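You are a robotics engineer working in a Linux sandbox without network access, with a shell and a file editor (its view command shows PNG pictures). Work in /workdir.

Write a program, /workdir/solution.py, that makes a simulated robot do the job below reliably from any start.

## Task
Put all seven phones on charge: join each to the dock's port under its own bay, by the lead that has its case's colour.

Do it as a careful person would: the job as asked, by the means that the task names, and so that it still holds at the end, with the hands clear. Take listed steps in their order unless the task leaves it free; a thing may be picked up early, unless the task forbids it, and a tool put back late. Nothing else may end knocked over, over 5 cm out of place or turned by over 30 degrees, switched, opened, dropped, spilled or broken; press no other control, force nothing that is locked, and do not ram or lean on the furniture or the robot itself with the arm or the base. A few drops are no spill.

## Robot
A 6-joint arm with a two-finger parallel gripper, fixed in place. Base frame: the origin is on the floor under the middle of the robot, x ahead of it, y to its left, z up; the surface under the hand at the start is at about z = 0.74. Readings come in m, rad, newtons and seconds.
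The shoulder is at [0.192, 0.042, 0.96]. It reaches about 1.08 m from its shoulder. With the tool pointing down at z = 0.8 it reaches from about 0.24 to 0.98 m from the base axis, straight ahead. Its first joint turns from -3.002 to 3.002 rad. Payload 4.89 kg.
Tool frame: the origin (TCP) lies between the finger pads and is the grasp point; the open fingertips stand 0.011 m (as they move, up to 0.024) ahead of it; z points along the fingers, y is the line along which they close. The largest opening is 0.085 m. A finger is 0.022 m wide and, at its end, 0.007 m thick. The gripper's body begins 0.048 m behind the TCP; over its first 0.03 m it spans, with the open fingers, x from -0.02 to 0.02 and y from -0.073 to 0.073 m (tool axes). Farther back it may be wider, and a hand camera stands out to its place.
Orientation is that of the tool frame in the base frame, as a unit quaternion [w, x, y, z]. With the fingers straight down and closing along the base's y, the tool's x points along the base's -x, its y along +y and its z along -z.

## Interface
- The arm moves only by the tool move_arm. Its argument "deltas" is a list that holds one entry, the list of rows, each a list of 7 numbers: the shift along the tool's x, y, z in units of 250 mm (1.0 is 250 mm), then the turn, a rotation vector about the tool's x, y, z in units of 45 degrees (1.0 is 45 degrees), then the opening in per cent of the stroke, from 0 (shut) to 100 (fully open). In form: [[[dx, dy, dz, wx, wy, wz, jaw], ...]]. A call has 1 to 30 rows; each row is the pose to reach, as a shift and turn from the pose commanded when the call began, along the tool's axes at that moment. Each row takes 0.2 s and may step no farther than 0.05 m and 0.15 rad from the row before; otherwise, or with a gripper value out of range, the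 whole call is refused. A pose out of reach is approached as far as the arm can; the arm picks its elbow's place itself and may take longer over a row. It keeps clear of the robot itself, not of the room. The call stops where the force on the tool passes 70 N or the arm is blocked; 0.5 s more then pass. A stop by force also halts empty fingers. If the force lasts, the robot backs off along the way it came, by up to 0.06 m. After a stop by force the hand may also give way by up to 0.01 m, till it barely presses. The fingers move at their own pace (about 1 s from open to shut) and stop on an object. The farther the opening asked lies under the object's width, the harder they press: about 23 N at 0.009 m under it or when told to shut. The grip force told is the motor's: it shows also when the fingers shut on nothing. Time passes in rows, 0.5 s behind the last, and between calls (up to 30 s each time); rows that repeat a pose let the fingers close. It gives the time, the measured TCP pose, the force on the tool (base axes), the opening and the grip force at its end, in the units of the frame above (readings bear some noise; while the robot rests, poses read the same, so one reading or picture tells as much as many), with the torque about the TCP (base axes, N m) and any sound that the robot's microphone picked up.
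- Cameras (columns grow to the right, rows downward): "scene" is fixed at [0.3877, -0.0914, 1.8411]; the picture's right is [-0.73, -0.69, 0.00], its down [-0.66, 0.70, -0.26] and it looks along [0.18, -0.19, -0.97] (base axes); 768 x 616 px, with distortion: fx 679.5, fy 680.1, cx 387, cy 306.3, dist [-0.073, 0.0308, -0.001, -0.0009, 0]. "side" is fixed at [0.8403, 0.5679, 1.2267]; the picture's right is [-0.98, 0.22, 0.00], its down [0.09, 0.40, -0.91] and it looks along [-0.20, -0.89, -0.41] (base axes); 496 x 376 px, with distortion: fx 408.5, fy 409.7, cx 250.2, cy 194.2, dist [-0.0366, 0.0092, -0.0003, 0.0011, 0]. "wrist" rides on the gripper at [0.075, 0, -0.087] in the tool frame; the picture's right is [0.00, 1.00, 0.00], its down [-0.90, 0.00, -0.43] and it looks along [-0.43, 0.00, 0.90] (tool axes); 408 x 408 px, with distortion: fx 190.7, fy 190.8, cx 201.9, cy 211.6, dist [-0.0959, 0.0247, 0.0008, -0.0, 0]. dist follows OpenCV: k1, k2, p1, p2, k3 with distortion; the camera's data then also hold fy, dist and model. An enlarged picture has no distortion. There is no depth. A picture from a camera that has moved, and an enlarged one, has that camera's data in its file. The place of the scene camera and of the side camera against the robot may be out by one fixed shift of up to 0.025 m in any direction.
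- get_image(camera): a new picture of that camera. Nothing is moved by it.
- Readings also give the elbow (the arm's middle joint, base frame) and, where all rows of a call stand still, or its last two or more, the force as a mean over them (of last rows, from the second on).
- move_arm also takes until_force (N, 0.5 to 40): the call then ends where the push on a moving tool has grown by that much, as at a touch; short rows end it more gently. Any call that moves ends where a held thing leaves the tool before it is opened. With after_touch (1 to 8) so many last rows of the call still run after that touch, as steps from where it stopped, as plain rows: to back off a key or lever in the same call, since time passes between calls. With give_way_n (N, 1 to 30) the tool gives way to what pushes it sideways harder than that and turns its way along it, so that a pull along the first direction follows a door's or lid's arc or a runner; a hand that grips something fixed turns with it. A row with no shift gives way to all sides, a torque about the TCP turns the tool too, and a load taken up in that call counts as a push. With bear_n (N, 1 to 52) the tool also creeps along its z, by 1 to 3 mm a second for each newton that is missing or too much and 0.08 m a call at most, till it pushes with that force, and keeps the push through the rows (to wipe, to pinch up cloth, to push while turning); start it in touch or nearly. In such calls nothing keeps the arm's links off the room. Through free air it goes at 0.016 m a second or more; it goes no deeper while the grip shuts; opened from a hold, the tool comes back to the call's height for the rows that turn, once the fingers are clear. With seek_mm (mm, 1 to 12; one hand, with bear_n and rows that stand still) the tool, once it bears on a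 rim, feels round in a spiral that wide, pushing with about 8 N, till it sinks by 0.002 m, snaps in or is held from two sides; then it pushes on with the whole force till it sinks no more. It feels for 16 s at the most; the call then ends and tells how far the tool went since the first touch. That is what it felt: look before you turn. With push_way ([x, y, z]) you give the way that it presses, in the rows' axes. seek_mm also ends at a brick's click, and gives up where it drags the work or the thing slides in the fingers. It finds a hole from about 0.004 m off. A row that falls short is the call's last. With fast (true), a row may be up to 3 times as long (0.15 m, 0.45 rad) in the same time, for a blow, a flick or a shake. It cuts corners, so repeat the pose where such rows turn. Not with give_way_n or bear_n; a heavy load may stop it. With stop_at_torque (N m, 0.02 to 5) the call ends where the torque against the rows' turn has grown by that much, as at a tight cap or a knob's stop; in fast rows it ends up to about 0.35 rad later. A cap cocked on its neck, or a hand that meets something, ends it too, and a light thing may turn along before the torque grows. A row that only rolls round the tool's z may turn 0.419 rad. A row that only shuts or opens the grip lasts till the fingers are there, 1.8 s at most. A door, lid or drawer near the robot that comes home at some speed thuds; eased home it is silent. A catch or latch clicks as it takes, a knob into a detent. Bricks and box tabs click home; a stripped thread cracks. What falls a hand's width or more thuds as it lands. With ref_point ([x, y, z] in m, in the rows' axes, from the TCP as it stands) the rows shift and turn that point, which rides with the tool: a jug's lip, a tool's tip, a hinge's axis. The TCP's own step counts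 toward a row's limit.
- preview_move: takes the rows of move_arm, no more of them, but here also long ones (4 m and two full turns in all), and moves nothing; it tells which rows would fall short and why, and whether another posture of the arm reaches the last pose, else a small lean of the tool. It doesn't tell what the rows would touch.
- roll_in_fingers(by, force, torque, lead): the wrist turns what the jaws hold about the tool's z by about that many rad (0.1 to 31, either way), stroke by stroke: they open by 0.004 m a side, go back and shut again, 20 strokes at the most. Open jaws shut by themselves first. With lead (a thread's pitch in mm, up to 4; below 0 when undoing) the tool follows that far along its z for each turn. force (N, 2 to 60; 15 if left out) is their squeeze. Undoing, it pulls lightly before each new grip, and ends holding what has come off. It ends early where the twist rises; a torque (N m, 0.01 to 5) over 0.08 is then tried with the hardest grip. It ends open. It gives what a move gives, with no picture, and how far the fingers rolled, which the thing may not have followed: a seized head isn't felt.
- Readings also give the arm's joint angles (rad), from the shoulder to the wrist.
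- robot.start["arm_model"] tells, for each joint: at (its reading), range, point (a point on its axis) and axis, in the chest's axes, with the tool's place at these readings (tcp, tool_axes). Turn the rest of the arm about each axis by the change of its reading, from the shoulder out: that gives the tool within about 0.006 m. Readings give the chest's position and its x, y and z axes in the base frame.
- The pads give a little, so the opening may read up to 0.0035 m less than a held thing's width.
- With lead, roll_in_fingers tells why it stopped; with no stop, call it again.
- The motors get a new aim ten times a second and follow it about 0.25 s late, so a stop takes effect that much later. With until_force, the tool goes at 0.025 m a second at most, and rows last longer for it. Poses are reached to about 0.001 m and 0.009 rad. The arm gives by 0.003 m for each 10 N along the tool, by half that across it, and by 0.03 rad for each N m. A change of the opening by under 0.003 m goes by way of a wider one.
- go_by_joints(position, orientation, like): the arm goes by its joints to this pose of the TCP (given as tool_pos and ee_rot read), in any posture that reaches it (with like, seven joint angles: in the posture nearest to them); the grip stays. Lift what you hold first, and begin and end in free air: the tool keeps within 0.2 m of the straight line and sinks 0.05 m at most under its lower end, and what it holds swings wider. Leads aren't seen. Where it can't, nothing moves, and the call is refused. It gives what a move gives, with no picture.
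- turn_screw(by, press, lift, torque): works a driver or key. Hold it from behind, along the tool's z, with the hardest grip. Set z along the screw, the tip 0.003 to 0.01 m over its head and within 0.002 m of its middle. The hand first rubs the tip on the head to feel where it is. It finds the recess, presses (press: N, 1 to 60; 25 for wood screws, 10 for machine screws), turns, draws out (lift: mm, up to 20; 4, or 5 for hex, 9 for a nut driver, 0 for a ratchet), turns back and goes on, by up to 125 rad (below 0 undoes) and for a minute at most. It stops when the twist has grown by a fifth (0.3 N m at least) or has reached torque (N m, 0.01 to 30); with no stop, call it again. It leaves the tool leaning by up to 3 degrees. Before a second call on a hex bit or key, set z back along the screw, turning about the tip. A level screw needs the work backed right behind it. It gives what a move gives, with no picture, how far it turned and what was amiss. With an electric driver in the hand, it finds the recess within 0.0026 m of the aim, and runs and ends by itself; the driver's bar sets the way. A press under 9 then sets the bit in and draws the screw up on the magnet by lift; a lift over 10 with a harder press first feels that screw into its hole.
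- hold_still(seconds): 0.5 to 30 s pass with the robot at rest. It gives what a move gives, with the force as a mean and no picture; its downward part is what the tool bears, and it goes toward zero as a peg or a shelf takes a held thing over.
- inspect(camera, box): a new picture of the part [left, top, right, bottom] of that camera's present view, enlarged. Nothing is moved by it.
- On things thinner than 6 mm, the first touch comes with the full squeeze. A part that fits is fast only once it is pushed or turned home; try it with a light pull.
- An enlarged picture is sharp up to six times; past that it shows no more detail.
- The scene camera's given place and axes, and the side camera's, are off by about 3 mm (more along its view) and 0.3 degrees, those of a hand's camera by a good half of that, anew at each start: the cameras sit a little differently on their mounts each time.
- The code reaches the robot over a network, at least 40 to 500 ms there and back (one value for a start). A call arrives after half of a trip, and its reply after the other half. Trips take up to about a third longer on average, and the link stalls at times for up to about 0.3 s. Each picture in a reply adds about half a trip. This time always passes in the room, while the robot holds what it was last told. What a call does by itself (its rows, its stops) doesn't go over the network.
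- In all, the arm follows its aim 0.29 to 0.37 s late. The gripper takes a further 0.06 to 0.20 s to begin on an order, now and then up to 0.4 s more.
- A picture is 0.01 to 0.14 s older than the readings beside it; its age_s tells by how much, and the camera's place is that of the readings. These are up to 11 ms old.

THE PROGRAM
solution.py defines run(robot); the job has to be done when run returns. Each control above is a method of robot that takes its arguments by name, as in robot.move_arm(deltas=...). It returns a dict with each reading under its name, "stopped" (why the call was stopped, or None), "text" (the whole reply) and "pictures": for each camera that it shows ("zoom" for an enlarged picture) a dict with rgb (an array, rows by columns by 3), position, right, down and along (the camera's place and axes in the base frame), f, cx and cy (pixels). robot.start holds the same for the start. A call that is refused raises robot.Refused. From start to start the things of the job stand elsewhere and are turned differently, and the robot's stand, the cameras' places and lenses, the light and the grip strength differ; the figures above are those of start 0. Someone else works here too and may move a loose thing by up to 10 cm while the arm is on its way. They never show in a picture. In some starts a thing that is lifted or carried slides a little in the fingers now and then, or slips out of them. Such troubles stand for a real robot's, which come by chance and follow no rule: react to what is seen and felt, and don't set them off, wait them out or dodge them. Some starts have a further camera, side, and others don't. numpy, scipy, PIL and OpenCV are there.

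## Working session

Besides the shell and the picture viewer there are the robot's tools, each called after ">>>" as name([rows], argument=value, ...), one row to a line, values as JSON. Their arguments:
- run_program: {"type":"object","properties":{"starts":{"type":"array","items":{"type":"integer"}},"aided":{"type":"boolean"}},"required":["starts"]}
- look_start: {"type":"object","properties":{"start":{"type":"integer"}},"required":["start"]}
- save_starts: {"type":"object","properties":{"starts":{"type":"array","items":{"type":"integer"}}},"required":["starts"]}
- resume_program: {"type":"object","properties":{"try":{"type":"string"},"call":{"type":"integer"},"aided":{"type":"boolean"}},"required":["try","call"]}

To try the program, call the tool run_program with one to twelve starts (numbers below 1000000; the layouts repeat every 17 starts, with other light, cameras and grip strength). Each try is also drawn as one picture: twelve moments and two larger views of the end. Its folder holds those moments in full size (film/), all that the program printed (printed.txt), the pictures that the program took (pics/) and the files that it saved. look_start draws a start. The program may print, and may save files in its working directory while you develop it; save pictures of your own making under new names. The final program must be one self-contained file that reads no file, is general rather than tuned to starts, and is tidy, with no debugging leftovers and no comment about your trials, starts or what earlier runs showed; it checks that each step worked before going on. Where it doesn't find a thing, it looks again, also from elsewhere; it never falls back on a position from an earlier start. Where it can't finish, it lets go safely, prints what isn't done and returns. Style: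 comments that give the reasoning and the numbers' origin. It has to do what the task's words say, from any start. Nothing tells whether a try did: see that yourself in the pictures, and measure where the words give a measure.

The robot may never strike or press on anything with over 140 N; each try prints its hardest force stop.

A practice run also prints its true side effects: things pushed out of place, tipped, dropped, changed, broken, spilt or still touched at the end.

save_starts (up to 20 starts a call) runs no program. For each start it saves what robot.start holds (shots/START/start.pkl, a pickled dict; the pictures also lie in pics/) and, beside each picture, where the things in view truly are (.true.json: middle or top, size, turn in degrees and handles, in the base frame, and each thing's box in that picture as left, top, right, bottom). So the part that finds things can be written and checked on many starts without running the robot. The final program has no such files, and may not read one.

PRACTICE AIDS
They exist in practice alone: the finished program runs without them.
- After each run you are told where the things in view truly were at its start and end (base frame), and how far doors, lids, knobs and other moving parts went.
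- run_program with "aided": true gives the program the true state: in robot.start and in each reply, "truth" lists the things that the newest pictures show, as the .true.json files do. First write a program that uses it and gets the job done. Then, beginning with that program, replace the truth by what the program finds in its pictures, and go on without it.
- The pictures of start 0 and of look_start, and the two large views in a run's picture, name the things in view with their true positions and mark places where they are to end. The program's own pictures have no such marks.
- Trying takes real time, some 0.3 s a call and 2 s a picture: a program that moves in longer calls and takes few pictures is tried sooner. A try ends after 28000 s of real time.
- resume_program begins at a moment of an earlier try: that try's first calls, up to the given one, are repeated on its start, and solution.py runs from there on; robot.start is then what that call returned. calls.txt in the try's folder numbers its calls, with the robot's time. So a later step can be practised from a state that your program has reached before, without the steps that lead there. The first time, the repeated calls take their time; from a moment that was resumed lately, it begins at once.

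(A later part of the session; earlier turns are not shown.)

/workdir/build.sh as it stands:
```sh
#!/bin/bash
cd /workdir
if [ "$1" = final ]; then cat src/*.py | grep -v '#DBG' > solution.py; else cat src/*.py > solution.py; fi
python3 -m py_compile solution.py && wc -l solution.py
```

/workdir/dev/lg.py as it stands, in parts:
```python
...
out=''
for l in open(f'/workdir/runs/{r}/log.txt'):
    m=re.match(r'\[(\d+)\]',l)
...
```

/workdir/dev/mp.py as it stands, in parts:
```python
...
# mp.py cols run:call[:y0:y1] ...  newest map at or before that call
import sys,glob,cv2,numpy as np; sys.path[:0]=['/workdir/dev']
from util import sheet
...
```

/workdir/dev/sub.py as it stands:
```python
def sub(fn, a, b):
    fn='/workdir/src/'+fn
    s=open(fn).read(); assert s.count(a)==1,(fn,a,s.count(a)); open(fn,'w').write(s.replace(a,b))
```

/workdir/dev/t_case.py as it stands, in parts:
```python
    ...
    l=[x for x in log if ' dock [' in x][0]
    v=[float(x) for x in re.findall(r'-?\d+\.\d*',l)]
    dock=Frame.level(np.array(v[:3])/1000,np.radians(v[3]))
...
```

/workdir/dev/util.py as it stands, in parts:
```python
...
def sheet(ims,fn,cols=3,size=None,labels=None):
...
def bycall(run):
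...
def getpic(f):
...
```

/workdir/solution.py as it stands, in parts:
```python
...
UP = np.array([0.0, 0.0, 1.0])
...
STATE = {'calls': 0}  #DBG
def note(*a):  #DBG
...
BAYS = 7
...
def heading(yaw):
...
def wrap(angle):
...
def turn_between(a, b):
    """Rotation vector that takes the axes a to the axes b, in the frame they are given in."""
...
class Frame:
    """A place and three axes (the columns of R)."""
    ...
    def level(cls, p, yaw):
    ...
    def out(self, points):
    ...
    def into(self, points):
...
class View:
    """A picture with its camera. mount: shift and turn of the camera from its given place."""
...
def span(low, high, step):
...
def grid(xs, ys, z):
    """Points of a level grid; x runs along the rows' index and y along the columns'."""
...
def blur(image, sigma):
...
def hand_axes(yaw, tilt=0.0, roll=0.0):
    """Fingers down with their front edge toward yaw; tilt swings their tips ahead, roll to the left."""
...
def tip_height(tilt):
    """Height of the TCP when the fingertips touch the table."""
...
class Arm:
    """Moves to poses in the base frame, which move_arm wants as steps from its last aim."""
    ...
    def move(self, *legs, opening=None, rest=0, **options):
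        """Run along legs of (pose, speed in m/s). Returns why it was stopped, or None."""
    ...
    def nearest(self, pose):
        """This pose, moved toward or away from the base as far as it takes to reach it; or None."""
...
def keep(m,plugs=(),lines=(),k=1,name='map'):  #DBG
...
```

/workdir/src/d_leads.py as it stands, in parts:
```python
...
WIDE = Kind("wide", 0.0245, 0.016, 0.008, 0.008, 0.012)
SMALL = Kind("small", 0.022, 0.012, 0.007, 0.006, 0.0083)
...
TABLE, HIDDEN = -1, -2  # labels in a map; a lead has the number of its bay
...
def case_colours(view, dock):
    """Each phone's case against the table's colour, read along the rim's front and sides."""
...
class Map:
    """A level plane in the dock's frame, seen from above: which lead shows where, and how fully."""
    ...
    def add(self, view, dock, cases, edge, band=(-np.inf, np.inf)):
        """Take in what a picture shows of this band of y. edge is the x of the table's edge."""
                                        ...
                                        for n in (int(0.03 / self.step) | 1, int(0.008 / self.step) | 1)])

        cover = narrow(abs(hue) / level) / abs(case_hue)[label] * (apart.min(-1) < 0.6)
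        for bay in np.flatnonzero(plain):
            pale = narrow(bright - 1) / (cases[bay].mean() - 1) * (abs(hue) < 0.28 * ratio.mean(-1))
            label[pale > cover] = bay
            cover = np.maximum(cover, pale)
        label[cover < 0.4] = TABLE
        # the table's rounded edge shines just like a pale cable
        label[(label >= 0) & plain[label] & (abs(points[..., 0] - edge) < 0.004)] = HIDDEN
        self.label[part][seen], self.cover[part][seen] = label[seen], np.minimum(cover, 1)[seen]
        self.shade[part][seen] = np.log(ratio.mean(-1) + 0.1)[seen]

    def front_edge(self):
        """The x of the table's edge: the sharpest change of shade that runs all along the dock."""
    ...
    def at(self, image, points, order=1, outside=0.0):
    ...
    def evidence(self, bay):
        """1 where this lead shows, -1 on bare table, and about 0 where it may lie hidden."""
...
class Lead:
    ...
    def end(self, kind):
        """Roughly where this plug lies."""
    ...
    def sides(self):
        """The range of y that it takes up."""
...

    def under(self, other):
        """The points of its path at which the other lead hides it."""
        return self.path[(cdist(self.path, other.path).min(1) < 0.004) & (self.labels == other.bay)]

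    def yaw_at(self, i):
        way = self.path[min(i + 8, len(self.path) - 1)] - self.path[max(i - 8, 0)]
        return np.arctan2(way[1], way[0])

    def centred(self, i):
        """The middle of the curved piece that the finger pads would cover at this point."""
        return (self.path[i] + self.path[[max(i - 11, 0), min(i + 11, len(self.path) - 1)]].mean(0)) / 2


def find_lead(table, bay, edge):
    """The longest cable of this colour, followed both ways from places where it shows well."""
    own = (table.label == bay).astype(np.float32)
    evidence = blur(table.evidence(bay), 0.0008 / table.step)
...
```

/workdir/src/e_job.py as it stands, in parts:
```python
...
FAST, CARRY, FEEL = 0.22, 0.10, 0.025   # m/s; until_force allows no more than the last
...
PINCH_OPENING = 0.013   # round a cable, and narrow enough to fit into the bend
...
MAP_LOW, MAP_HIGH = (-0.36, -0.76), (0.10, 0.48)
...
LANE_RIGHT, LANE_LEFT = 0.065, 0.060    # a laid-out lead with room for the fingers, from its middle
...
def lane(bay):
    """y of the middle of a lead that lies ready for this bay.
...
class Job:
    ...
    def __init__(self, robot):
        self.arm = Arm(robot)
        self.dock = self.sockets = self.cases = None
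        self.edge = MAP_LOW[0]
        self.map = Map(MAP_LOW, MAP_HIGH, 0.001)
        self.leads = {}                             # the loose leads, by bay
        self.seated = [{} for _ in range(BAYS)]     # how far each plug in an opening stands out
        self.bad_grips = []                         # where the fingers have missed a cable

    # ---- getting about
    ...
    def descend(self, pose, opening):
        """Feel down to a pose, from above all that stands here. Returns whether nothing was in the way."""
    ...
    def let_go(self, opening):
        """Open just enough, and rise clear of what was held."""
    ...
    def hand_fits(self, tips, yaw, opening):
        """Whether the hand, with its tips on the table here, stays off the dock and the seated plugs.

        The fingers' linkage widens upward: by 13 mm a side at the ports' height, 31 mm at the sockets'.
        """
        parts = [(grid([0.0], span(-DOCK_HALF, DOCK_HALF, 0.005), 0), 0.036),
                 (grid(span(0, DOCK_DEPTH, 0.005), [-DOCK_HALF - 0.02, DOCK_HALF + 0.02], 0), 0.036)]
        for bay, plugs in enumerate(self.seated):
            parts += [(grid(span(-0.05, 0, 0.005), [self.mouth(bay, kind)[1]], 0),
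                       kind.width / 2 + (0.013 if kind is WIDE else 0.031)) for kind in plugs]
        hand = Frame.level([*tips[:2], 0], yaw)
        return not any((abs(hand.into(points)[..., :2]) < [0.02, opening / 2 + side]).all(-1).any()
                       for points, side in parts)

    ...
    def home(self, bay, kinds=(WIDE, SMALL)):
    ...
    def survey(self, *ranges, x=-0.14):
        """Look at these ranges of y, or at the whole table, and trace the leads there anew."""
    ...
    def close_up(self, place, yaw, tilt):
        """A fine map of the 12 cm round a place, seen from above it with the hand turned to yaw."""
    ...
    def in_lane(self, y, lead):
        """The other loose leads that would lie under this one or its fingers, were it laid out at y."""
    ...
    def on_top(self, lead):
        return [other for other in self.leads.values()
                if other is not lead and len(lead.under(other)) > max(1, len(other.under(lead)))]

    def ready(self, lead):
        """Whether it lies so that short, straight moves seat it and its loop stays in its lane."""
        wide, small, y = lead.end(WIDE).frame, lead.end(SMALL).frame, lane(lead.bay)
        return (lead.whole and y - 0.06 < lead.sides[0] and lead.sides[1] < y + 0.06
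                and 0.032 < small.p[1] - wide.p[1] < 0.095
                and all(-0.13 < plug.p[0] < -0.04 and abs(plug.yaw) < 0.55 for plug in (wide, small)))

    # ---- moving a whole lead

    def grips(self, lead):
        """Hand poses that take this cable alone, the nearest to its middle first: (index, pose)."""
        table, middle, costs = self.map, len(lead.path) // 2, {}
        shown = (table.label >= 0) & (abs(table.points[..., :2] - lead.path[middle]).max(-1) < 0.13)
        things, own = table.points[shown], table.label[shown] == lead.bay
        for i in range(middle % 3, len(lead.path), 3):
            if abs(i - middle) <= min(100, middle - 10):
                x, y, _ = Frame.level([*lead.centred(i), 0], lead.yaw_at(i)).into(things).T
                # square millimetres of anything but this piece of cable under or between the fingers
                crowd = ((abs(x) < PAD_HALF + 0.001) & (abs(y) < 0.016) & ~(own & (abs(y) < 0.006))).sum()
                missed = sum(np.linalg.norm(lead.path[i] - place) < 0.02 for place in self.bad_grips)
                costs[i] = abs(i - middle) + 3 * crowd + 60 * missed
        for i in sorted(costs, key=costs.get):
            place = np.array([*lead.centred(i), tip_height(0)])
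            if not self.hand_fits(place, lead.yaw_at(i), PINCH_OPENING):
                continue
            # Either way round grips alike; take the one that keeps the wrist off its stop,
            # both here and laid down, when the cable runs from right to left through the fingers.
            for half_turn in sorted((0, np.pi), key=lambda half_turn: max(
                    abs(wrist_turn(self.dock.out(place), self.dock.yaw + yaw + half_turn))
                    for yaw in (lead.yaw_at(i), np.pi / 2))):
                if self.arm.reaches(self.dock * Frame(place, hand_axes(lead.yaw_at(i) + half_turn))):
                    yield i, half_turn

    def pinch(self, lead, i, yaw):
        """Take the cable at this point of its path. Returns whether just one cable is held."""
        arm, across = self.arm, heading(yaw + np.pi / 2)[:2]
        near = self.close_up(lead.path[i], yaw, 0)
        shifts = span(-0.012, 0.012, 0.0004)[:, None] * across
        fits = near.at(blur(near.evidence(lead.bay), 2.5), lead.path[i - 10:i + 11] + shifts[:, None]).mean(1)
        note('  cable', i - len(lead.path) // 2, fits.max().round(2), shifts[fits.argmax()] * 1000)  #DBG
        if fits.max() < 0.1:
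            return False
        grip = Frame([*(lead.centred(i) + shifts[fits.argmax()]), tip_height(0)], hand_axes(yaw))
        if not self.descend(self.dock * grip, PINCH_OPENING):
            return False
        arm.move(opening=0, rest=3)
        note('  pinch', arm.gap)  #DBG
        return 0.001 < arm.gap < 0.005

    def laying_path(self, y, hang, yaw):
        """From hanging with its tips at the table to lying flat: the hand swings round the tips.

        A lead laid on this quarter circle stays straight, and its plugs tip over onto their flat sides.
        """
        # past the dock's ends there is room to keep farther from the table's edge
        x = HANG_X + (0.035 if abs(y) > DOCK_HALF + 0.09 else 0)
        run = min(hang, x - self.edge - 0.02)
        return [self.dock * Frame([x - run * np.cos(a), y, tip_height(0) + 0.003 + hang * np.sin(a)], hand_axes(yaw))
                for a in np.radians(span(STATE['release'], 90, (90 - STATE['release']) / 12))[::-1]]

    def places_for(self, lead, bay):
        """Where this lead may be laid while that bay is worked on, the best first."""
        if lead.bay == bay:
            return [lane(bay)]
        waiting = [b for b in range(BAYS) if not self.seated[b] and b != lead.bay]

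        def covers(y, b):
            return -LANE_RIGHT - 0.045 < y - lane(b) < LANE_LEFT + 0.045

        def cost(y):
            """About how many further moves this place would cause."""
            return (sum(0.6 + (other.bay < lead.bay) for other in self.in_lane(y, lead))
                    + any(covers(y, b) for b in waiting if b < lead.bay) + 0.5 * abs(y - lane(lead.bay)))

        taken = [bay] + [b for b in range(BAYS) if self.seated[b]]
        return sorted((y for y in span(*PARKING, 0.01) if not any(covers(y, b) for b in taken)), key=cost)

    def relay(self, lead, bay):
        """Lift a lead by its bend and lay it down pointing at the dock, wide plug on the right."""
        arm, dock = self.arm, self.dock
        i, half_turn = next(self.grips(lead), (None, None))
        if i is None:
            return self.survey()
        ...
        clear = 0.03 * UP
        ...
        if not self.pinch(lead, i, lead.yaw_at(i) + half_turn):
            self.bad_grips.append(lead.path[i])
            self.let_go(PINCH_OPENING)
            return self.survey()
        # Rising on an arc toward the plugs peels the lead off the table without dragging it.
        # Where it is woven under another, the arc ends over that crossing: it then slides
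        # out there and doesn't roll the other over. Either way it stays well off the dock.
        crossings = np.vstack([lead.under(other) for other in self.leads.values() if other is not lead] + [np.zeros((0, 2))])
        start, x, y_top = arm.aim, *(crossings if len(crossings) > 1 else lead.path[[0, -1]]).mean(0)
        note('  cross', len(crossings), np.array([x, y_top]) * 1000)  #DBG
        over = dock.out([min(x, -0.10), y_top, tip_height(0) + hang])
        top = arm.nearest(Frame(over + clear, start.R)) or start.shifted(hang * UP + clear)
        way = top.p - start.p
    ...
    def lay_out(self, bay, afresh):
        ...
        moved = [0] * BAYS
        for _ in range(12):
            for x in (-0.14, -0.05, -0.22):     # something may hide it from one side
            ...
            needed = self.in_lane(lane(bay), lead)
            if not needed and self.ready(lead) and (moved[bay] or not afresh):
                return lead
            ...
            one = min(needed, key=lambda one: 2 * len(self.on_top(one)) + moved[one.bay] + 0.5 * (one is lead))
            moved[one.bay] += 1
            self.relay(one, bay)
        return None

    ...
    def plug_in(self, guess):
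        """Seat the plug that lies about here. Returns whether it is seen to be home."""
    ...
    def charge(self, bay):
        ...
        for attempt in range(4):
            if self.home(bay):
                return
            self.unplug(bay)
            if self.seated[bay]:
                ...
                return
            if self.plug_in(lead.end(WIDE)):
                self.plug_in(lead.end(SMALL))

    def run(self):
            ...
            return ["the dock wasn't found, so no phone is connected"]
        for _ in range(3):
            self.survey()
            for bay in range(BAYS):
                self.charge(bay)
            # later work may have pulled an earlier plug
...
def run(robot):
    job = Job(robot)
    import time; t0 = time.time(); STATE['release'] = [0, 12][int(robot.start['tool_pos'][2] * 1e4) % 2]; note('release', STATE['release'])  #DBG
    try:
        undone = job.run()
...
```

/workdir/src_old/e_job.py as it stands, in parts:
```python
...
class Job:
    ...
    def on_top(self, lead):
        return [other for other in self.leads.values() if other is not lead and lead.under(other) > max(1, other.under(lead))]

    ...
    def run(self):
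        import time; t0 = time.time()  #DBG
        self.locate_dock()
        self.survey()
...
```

View /workdir/v/s.png

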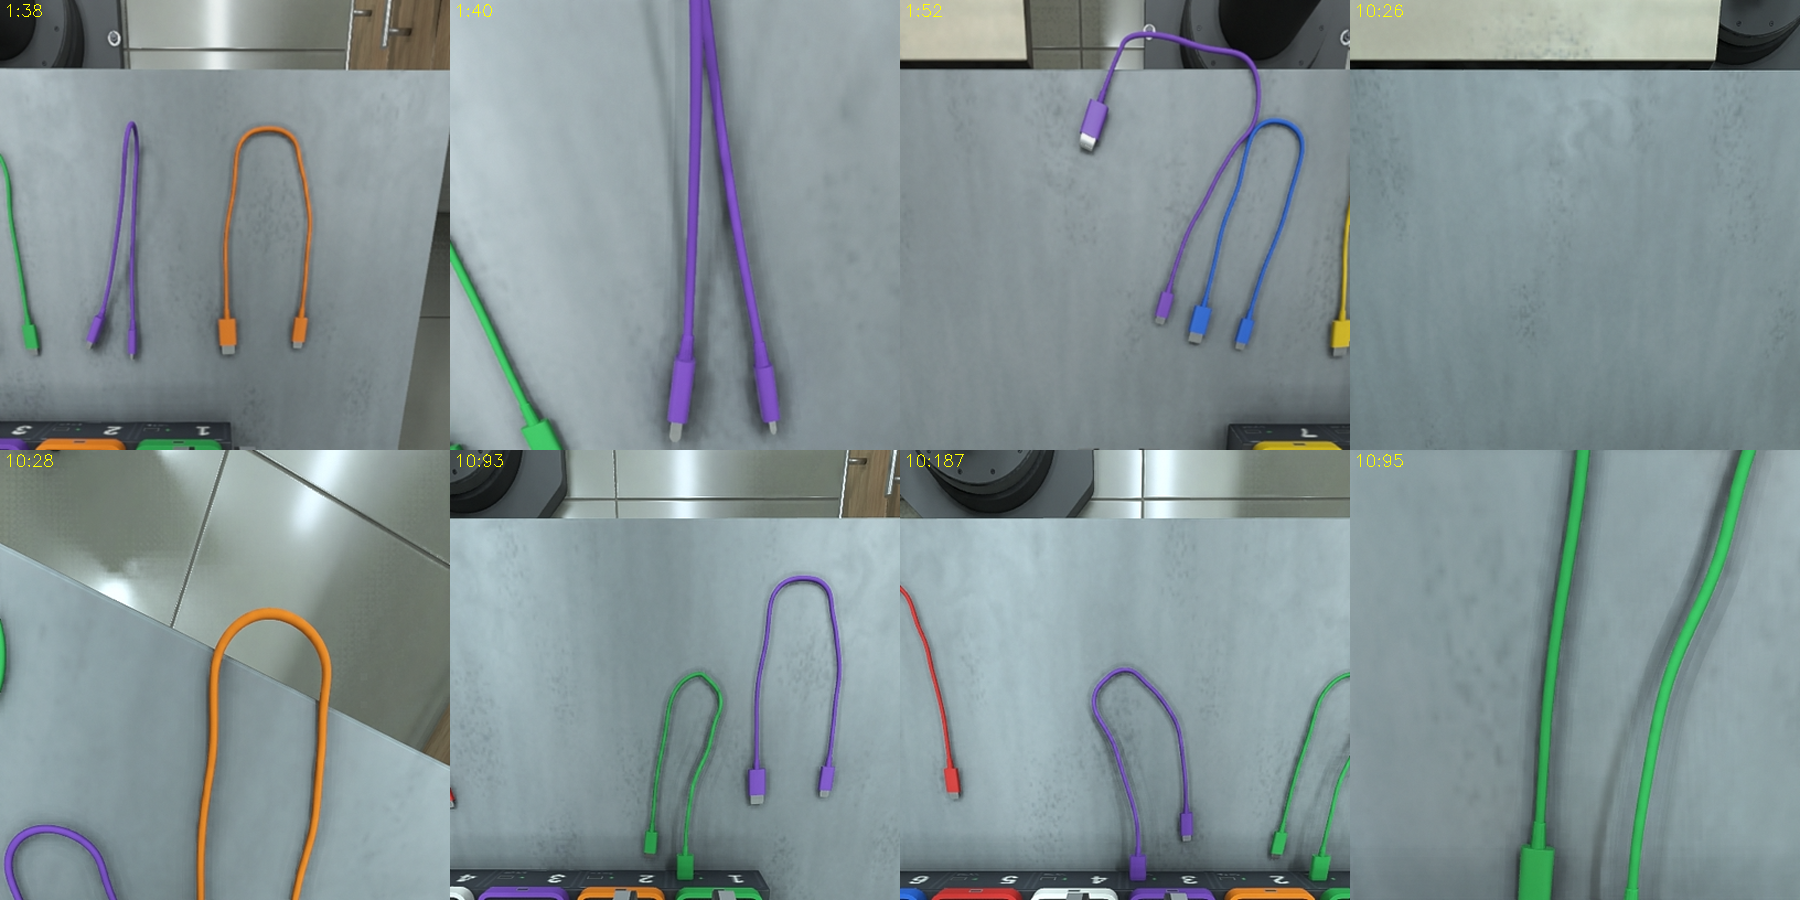

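```bash
cd /workdir && python3 - <<'E'
import sys; sys.path[:0]=['/workdir/dev']
from sub import sub
f='d_leads.py'
sub(f,'''        # the table's rounded edge shines just like a pale cable
        label[(label >= 0) & plain[label] & (abs(points[..., 0] - edge) < 0.004)] = HIDDEN
''','')
sub(f,'''    def under(self, other):
        """The points of its path at which the other lead hides it."""
        return self.path[(cdist(self.path, other.path).min(1) < 0.004) & (self.labels == other.bay)]
''','''    def under(self, other):
        """Over how many millimetres the other lead hides this one."""
        return int(((cdist(self.path, other.path).min(1) < 0.004) & (self.labels == other.bay)).sum())

    def standing(self):
        """Where its bend may stand on edge: (place, heading of the cable) for each such spot.

        From above such a bend is a hairpin; it ends the trace, or shows under half its width.
        """
        middle = len(self.path) // 2
        if not self.whole:
            return [(self.path[i], self.yaw_at(i)) for i in (min(20, middle), max(len(self.path) - 21, middle))]
        widths = np.linalg.norm(self.path[middle - 65:middle + 16] - self.path[middle - 15:middle + 66], axis=1)
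        i = middle - 65 + widths.argmin()
        return [((self.path[i] + self.path[i + 50]) / 2, self.yaw_at(i))] if widths.min() < 0.019 else []
''')
f='e_job.py'
sub(f,'len(lead.under(other)) > max(1, len(other.under(lead)))]','lead.under(other) > max(1, other.under(lead))]')
s=open('/workdir/src/e_job.py').read()
i=s.index('        # Rising on an arc toward'); j=s.index('        top = arm.nearest(')
sub(f,s[i:j],'''        # Rising on an arc toward the plugs peels the lead off the table without dragging it
        # through the others; the arc ends well short of the dock.
        start, ends = arm.aim, lead.path[[0, -1]].mean(0)
        over = dock.out([min(ends[0], -0.10), ends[1], tip_height(0) + hang])
''')
sub(f,'''        self.bad_grips = []                         # where the fingers have missed a cable
''','''        self.missed = [[] for _ in range(BAYS)]     # where the fingers have just missed each cable
        self.brushed = set()                        # leads brushed flat since they were last lifted
''')
sub(f,'span(-0.05, 0, 0.005), [self.mouth','span(-0.035, 0, 0.005), [self.mouth')
i=s.index('    def ready(self, lead):'); j=s.index('    # ---- moving a whole lead')
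sub(f,s[i:j],'''    def ready(self, lead, relaid):
        """Whether it lies so that short, straight moves seat it and its loop stays in its lane.

        A kink stays however often the lead is laid anew, so the limits widen each time.
        """
        wide, small, y = lead.end(WIDE).frame, lead.end(SMALL).frame, lane(lead.bay)
        slack = 0.015 * relaid
        return (lead.whole and y - 0.055 - slack < lead.sides[0] and lead.sides[1] < y + 0.05 + slack / 2
                and small.p[1] > y + 0.02 - slack / 3 and small.p[1] - wide.p[1] > 0.035
                and all(-0.12 - slack < plug.p[0] < -0.07 + slack and abs(plug.yaw) < 0.45 + 15 * slack
                        for plug in (wide, small)))

''')
sub(f,'''        shown = (table.label >= 0) & (abs(table.points[..., :2] - lead.path[middle]).max(-1) < 0.13)
''','''        shown = (table.label >= 0) & (abs(table.points[..., :2] - lead.path[middle]).max(-1) < 0.13)
        shown &= table.points[..., 0] > self.edge + 0.002
''')
sub(f,'''                missed = sum(np.linalg.norm(lead.path[i] - place) < 0.02 for place in self.bad_grips)
                costs[i] = abs(i - middle) + 3 * crowd + 60 * missed
''','''                missed = sum(np.linalg.norm(lead.path[i] - place) < 0.011 for place in self.missed[lead.bay])
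                costs[i] = abs(i - middle) + crowd + 60 * missed
''')
i=s.index('    def pinch(self'); j=s.index('        if not self.descend(self.dock * grip, PINCH')
sub(f,s[i:j],'''    def pinch(self, lead, i, yaw):
        """Take the cable at this point of its path. Returns whether just one cable is held."""
        arm, near = self.arm, self.close_up(lead.path[i], yaw, 0)
        shifts = grid(span(-0.012, 0.012, 0.0006), span(-0.012, 0.012, 0.0006), 0).reshape(-1, 3)[:, :2]
        fits = near.at(blur(near.evidence(lead.bay), 2.5), lead.path[max(i - 24, 0):i + 25] + shifts[:, None]).mean(1)
        best = (fits - 10 * np.linalg.norm(shifts, axis=1)).argmax()      # a straight piece fits all along itself
        note('  cable', i - len(lead.path) // 2, fits[best].round(2), shifts[best] * 1000)  #DBG
        if fits[best] < 0:
            return False
        grip = Frame([*(lead.centred(i) + shifts[best]), tip_height(0)], hand_axes(yaw))
''')
sub(f,'''np.radians(span(STATE['release'], 90, (90 - STATE['release']) / 12))[::-1]]''','''np.radians(span(12, 90, 6.5))[::-1]]''')
sub(f,'''        A lead laid on this quarter circle stays straight, and its plugs tip over onto their flat sides.
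''','''        A lead laid on this arc stays straight, and its plugs tip over onto their flat sides.
        The arc ends 4 cm up: lower down, the twist in the pinched bend spreads the plugs apart.
''')
sub(f,'''        if lead.bay == bay:
            return [lane(bay)]
''','''        if lead.bay == bay and not self.in_lane(lane(bay), lead):
            return [lane(bay)]
''')
sub(f,'return -LANE_RIGHT - 0.045 < y - lane(b) < LANE_LEFT + 0.045','return -LANE_RIGHT - 0.06 < y - lane(b) < LANE_LEFT + 0.06')
sub(f,'''    def relay(self, lead, bay):
''','''    def brush(self, lead):
        """Lay a standing bend flat, by passing the shut fingers over it and down beyond it."""
        arm = self.arm
        for place, yaw in lead.standing():
            yaw = wrap(2 * yaw) / 2
            across = np.array([*place, tip_height(0)]) + np.outer([-0.035, 0.02, 0.055], heading(yaw + np.pi / 2))
            # the loop stands at least 35 mm high; a lying plug is 8 mm
            path = [self.dock * Frame(point + up * UP, hand_axes(yaw)) for point, up in zip(across, (0.026, 0.022, 0.01))]
            note('BRUSH', lead.bay, place * 1000, round(np.degrees(yaw)), len(lead.path))  #DBG
            if (all(self.hand_fits(point, yaw, 0) for point in across) and all(map(arm.reaches, path))
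                    and self.descend(path[0], PINCH_OPENING / 2)):
                arm.move(*[(pose, FEEL) for pose in path[1:]], until_force=5)
        self.brushed.add(lead.bay)
        self.survey(lead.sides)

    def relay(self, lead, bay):
''')
sub(f,'''            self.bad_grips.append(lead.path[i])
            self.let_go(PINCH_OPENING)
            return self.survey()
''','''            self.missed[lead.bay].append(lead.path[i])
            self.let_go(PINCH_OPENING)
            return self.survey()
        self.missed[lead.bay] = []
        self.brushed.discard(lead.bay)
''')
sub(f,'self.ready(lead) and (moved','self.ready(lead, moved[bay]) and (moved')
sub(f,'''            moved[one.bay] += 1
            self.relay(one, bay)
''','''            if one.standing() and one.bay not in self.brushed:
                self.brush(one)
            else:
                moved[one.bay] += 1
                self.relay(one, bay)
''')
sub(f,'for _ in range(12):','for _ in range(16):')
sub(f,'''            if self.plug_in(lead.end(WIDE)):
                self.plug_in(lead.end(SMALL))
''','''            wide, small = lead.end(WIDE), lead.end(SMALL)
            # the cable hands about a third of the wide plug's way on to the small one
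            small.frame.p += [-0.35 * wide.frame.p[0], 0.018, 0]
            if self.plug_in(wide):
                self.plug_in(small)
''')
sub(f,'''    import time; t0 = time.time(); STATE['release'] = [0, 12][int(robot.start['tool_pos'][2] * 1e4) % 2]; note('release', STATE['release'])  #DBG
''','''    import time; t0 = time.time()  #DBG
''')
sub(f,'''            if self.home(bay):
                return
''','''            if STATE['calls'] > 620: return  #DBG
            if self.home(bay):
                return
''')
sub(f,'''        for _ in range(3):
            self.survey()
''','''        for _ in range(3):
            if STATE['calls'] > 620: break  #DBG
            self.survey()
''')
E
./build.sh; cat > dev/t_map2.py <<'E'
# trace all leads in the first full survey of the given runs
import sys,time,pickle,os,re; sys.path[:0]=['/workdir/dev','/workdir']
from util import *
os.chdir('/tmp')
from solution import *
ims=[]
for r in sys.argv[1:]:
    log=open(f'/workdir/runs/{r}/log.txt').read().split('\n')
    l=[x for x in log if ' dock [' in x][0]; c0=int(l[1:l.index(']')])
    v=[float(x) for x in re.findall(r'-?\d+\.\d*',l)]
    dock=Frame.level(np.array(v[:3])/1000,np.radians(v[3]))
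    B=bycall(r); cs=list(B)
    cases=case_colours(View(getpic(B[cs[1]])),dock)
    m=Map(MAP_LOW,MAP_HIGH,.001)
    m.add(View(getpic(B[cs[2]])),dock,cases,-.36,(-.161,.161)); e=m.front_edge()
    for c in [c for c in cs if c>c0][:4]:
        v=View(getpic(B[c])); y=dock.into(v.camera.p)[1]; m.add(v,dock,cases,e,(y-.161,y+.161))
    L=[find_lead(m,b,e) for b in range(7)]
    print(r,round(e,3),[len(l.path) for l in L],[len(l.standing()) for l in L])
    keep(m,[l.end(k) for l in L for k in (WIDE,SMALL)],[l.path for l in L],name='t'); ims.append(cv2.imread('t_000.png')[90:,:1080,::-1])
sheet(ims,'s',2)
E
python3 dev/t_map2.py 014_start0 014_start1 014_start4 014_start9 015_start10 011_start6
cat >> solution.py <<'E'

def probe(robot):
    arm = Arm(robot); out = open('probe.txt', 'w')
    arm.move((Frame([0.12, -0.68, 1.0], hand_axes(-0.785)), 0.2))
    for bearing in range(-60, -111, -5):
        for z in (0.764, 0.875, 1.03):
            for dy in (-180, -135, -90, -45, 0, 45):
                b = np.radians(bearing); R = hand_axes(np.radians(dy))
                path = [Frame(r * heading(b) + z * UP, R) for r in span(0.26, 0.70, 0.02)[::-1]]
                s = arm.aim
                rows = [[*(s.into(f.p) / 0.25), *(s.R.T @ turn_between(s.R, f.R) / (np.pi / 4)), 15] for f in path]
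                try: t = robot.preview_move(deltas=[np.round(rows, 6).tolist()])['text']
                except robot.Refused as e: t = 'REFUSED ' + str(e)
                print(bearing, z, dy, repr(t), file=out, flush=True)

whole_run = run
def run(robot):
    if np.allclose(robot.start['tool_pos'], [0.33, -0.31, 1.06], atol=0.011): return probe(robot)
    whole_run(robot)
E
```

```text
1340 solution.py
014_start0 -0.295 [381, 385, 385, 381, 385, 385, 385] [0, 0, 0, 0, 0, 0, 0]
014_start1 -0.297 [381, 385, 389, 381, 389, 385, 385] [0, 0, 0, 0, 0, 0, 0]
014_start4 -0.295 [377, 385, 385, 381, 381, 385, 385] [0, 0, 0, 0, 0, 0, 0]
014_start9 -0.294 [377, 365, 389, 381, 381, 381, 381] [0, 0, 0, 0, 0, 0, 0]
015_start10 -0.298 [377, 381, 385, 377, 381, 381, 385] [0, 0, 0, 0, 0, 0, 0]
011_start6 -0.36 [377, 381, 381, 373, 385, 381, 385] [0, 0, 0, 0, 0, 0, 0]
```

View /workdir/v/s.png

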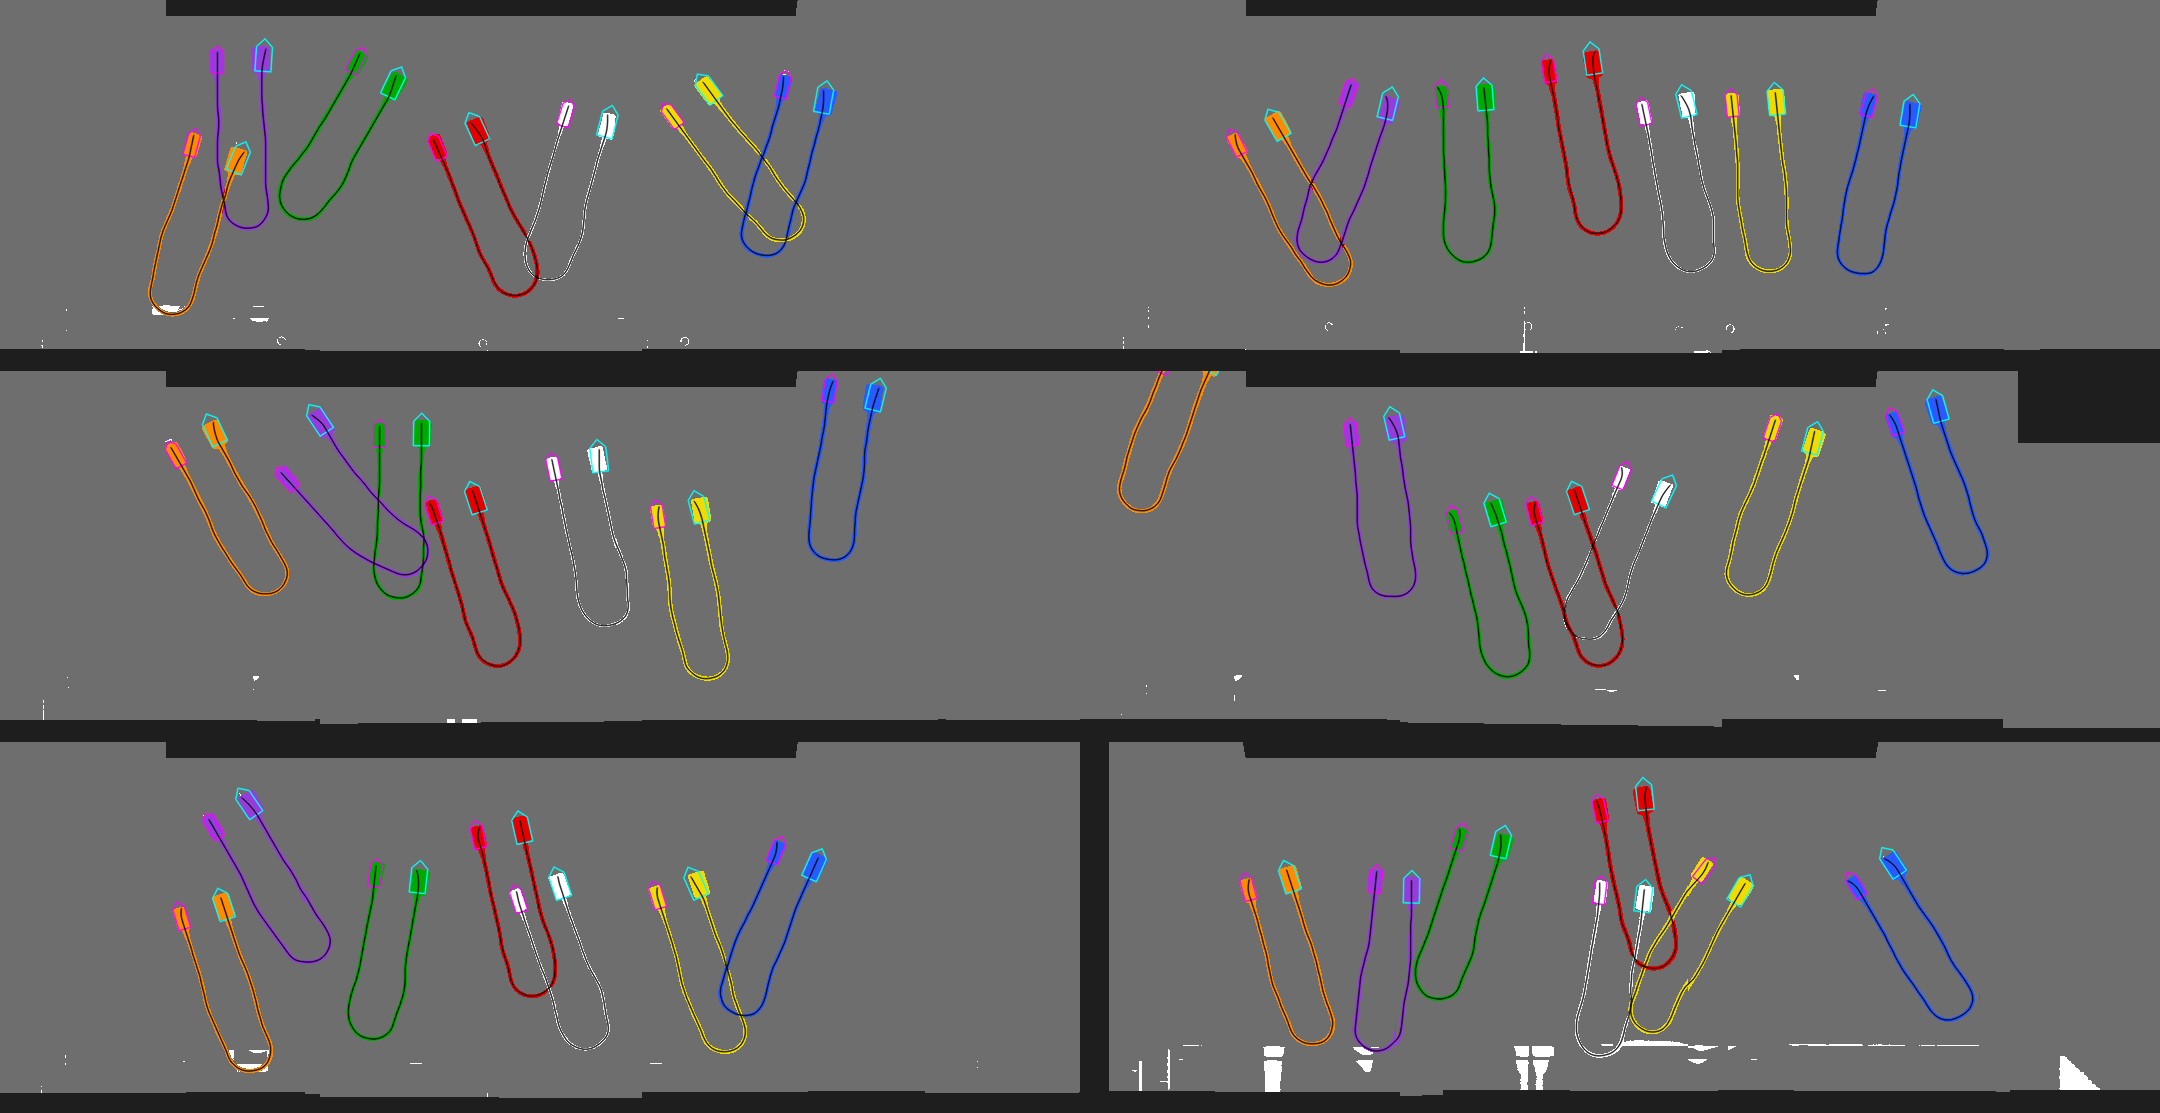

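```bash
cd /workdir && ls && wc -l src/*.py && cat build.sh && tail -60 solution.py
```

```text
__pycache__
build.sh
dev
pics
runs
shots
solution.py
src
src_old
start0
v
  174 src/a_base.py
  196 src/b_arm.py
   89 src/c_dock.py
  303 src/d_leads.py
  569 src/e_job.py
    9 src/y_debug.py
 1340 total
#!/bin/bash
cd /workdir
if [ "$1" = final ]; then cat src/*.py | grep -v '#DBG' > solution.py; else cat src/*.py > solution.py; fi
python3 -m py_compile solution.py && wc -l solution.py
            return ["the dock wasn't found, so no phone is connected"]
        for _ in range(3):
            if STATE['calls'] > 620: break  #DBG
            self.survey()
            for bay in range(BAYS):
                self.charge(bay)
            # later work may have pulled an earlier plug
            note('FINAL')  #DBG
            for bay in reversed(range(BAYS)):
                self.check(bay)
            if all(self.home(bay) for bay in range(BAYS)):
                break
        return [f"phone {bay + 1} from the left isn't connected" for bay in range(BAYS) if not self.home(bay)]

    def withdraw(self):
        arm = self.arm
        if arm.opening == 0:
            self.lower()
            self.let_go(arm.gap + SPARE_OPENING)
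        arm.move((arm.aim.shifted(max(0.0, TABLE_GUESS + 0.25 - arm.aim.p[2]) * UP), CARRY))


def run(robot):
    job = Job(robot)
    import time; t0 = time.time()  #DBG
    try:
        undone = job.run()
    except robot.Refused as refusal:
        undone = [f"the robot refused a move ({refusal}), and the job is unfinished"]
    job.withdraw()
    print("Not done: " + "; ".join(undone) if undone else "All seven phones are connected.")
    print(round(time.time() - t0), round(time.process_time()), STATE)  #DBG
PAL=np.array([[0,170,0],[255,140,0],[150,60,220],[255,255,255],[230,0,0],[40,90,255],[240,220,0],[30,30,30],[110,110,110]],np.uint8)  #DBG
def keep(m,plugs=(),lines=(),k=1,name='map'):  #DBG
    im=cv2.resize(PAL[m.label],None,fx=k,fy=k,interpolation=cv2.INTER_NEAREST)  #DBG
    def px(P): return np.round((((np.asarray(P)[...,:2]-m.low)/m.step+.5)*k-.5)[...,::-1]*16).astype(np.int32)  #DBG
    for p in plugs:  #DBG
        L,W=p.kind.length/2,p.kind.width/2  #DBG
        cv2.polylines(im,[px(p.frame.out([[-L,-W,0],[L,-W,0],[p.kind.tip,0,0],[L,W,0],[-L,W,0]]))],True,(0,255,255) if p.kind is WIDE else (255,0,255),1,cv2.LINE_AA,4)  #DBG
    for l in lines: cv2.polylines(im,[px(l)],False,(0,0,0),1,cv2.LINE_AA,4)  #DBG
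    cv2.imwrite('%s_%03d.png'%(name,STATE['calls']),im[::-1,::-1,::-1])  #DBG

def probe(robot):
    arm = Arm(robot); out = open('probe.txt', 'w')
    arm.move((Frame([0.12, -0.68, 1.0], hand_axes(-0.785)), 0.2))
    for bearing in range(-60, -111, -5):
        for z in (0.764, 0.875, 1.03):
            for dy in (-180, -135, -90, -45, 0, 45):
                b = np.radians(bearing); R = hand_axes(np.radians(dy))
                path = [Frame(r * heading(b) + z * UP, R) for r in span(0.26, 0.70, 0.02)[::-1]]
                s = arm.aim
                rows = [[*(s.into(f.p) / 0.25), *(s.R.T @ turn_between(s.R, f.R) / (np.pi / 4)), 15] for f in path]
                try: t = robot.preview_move(deltas=[np.round(rows, 6).tolist()])['text']
                except robot.Refused as e: t = 'REFUSED ' + str(e)
                print(bearing, z, dy, repr(t), file=out, flush=True)

whole_run = run
def run(robot):
    if np.allclose(robot.start['tool_pos'], [0.33, -0.31, 1.06], atol=0.011): return probe(robot)
    whole_run(robot)
```

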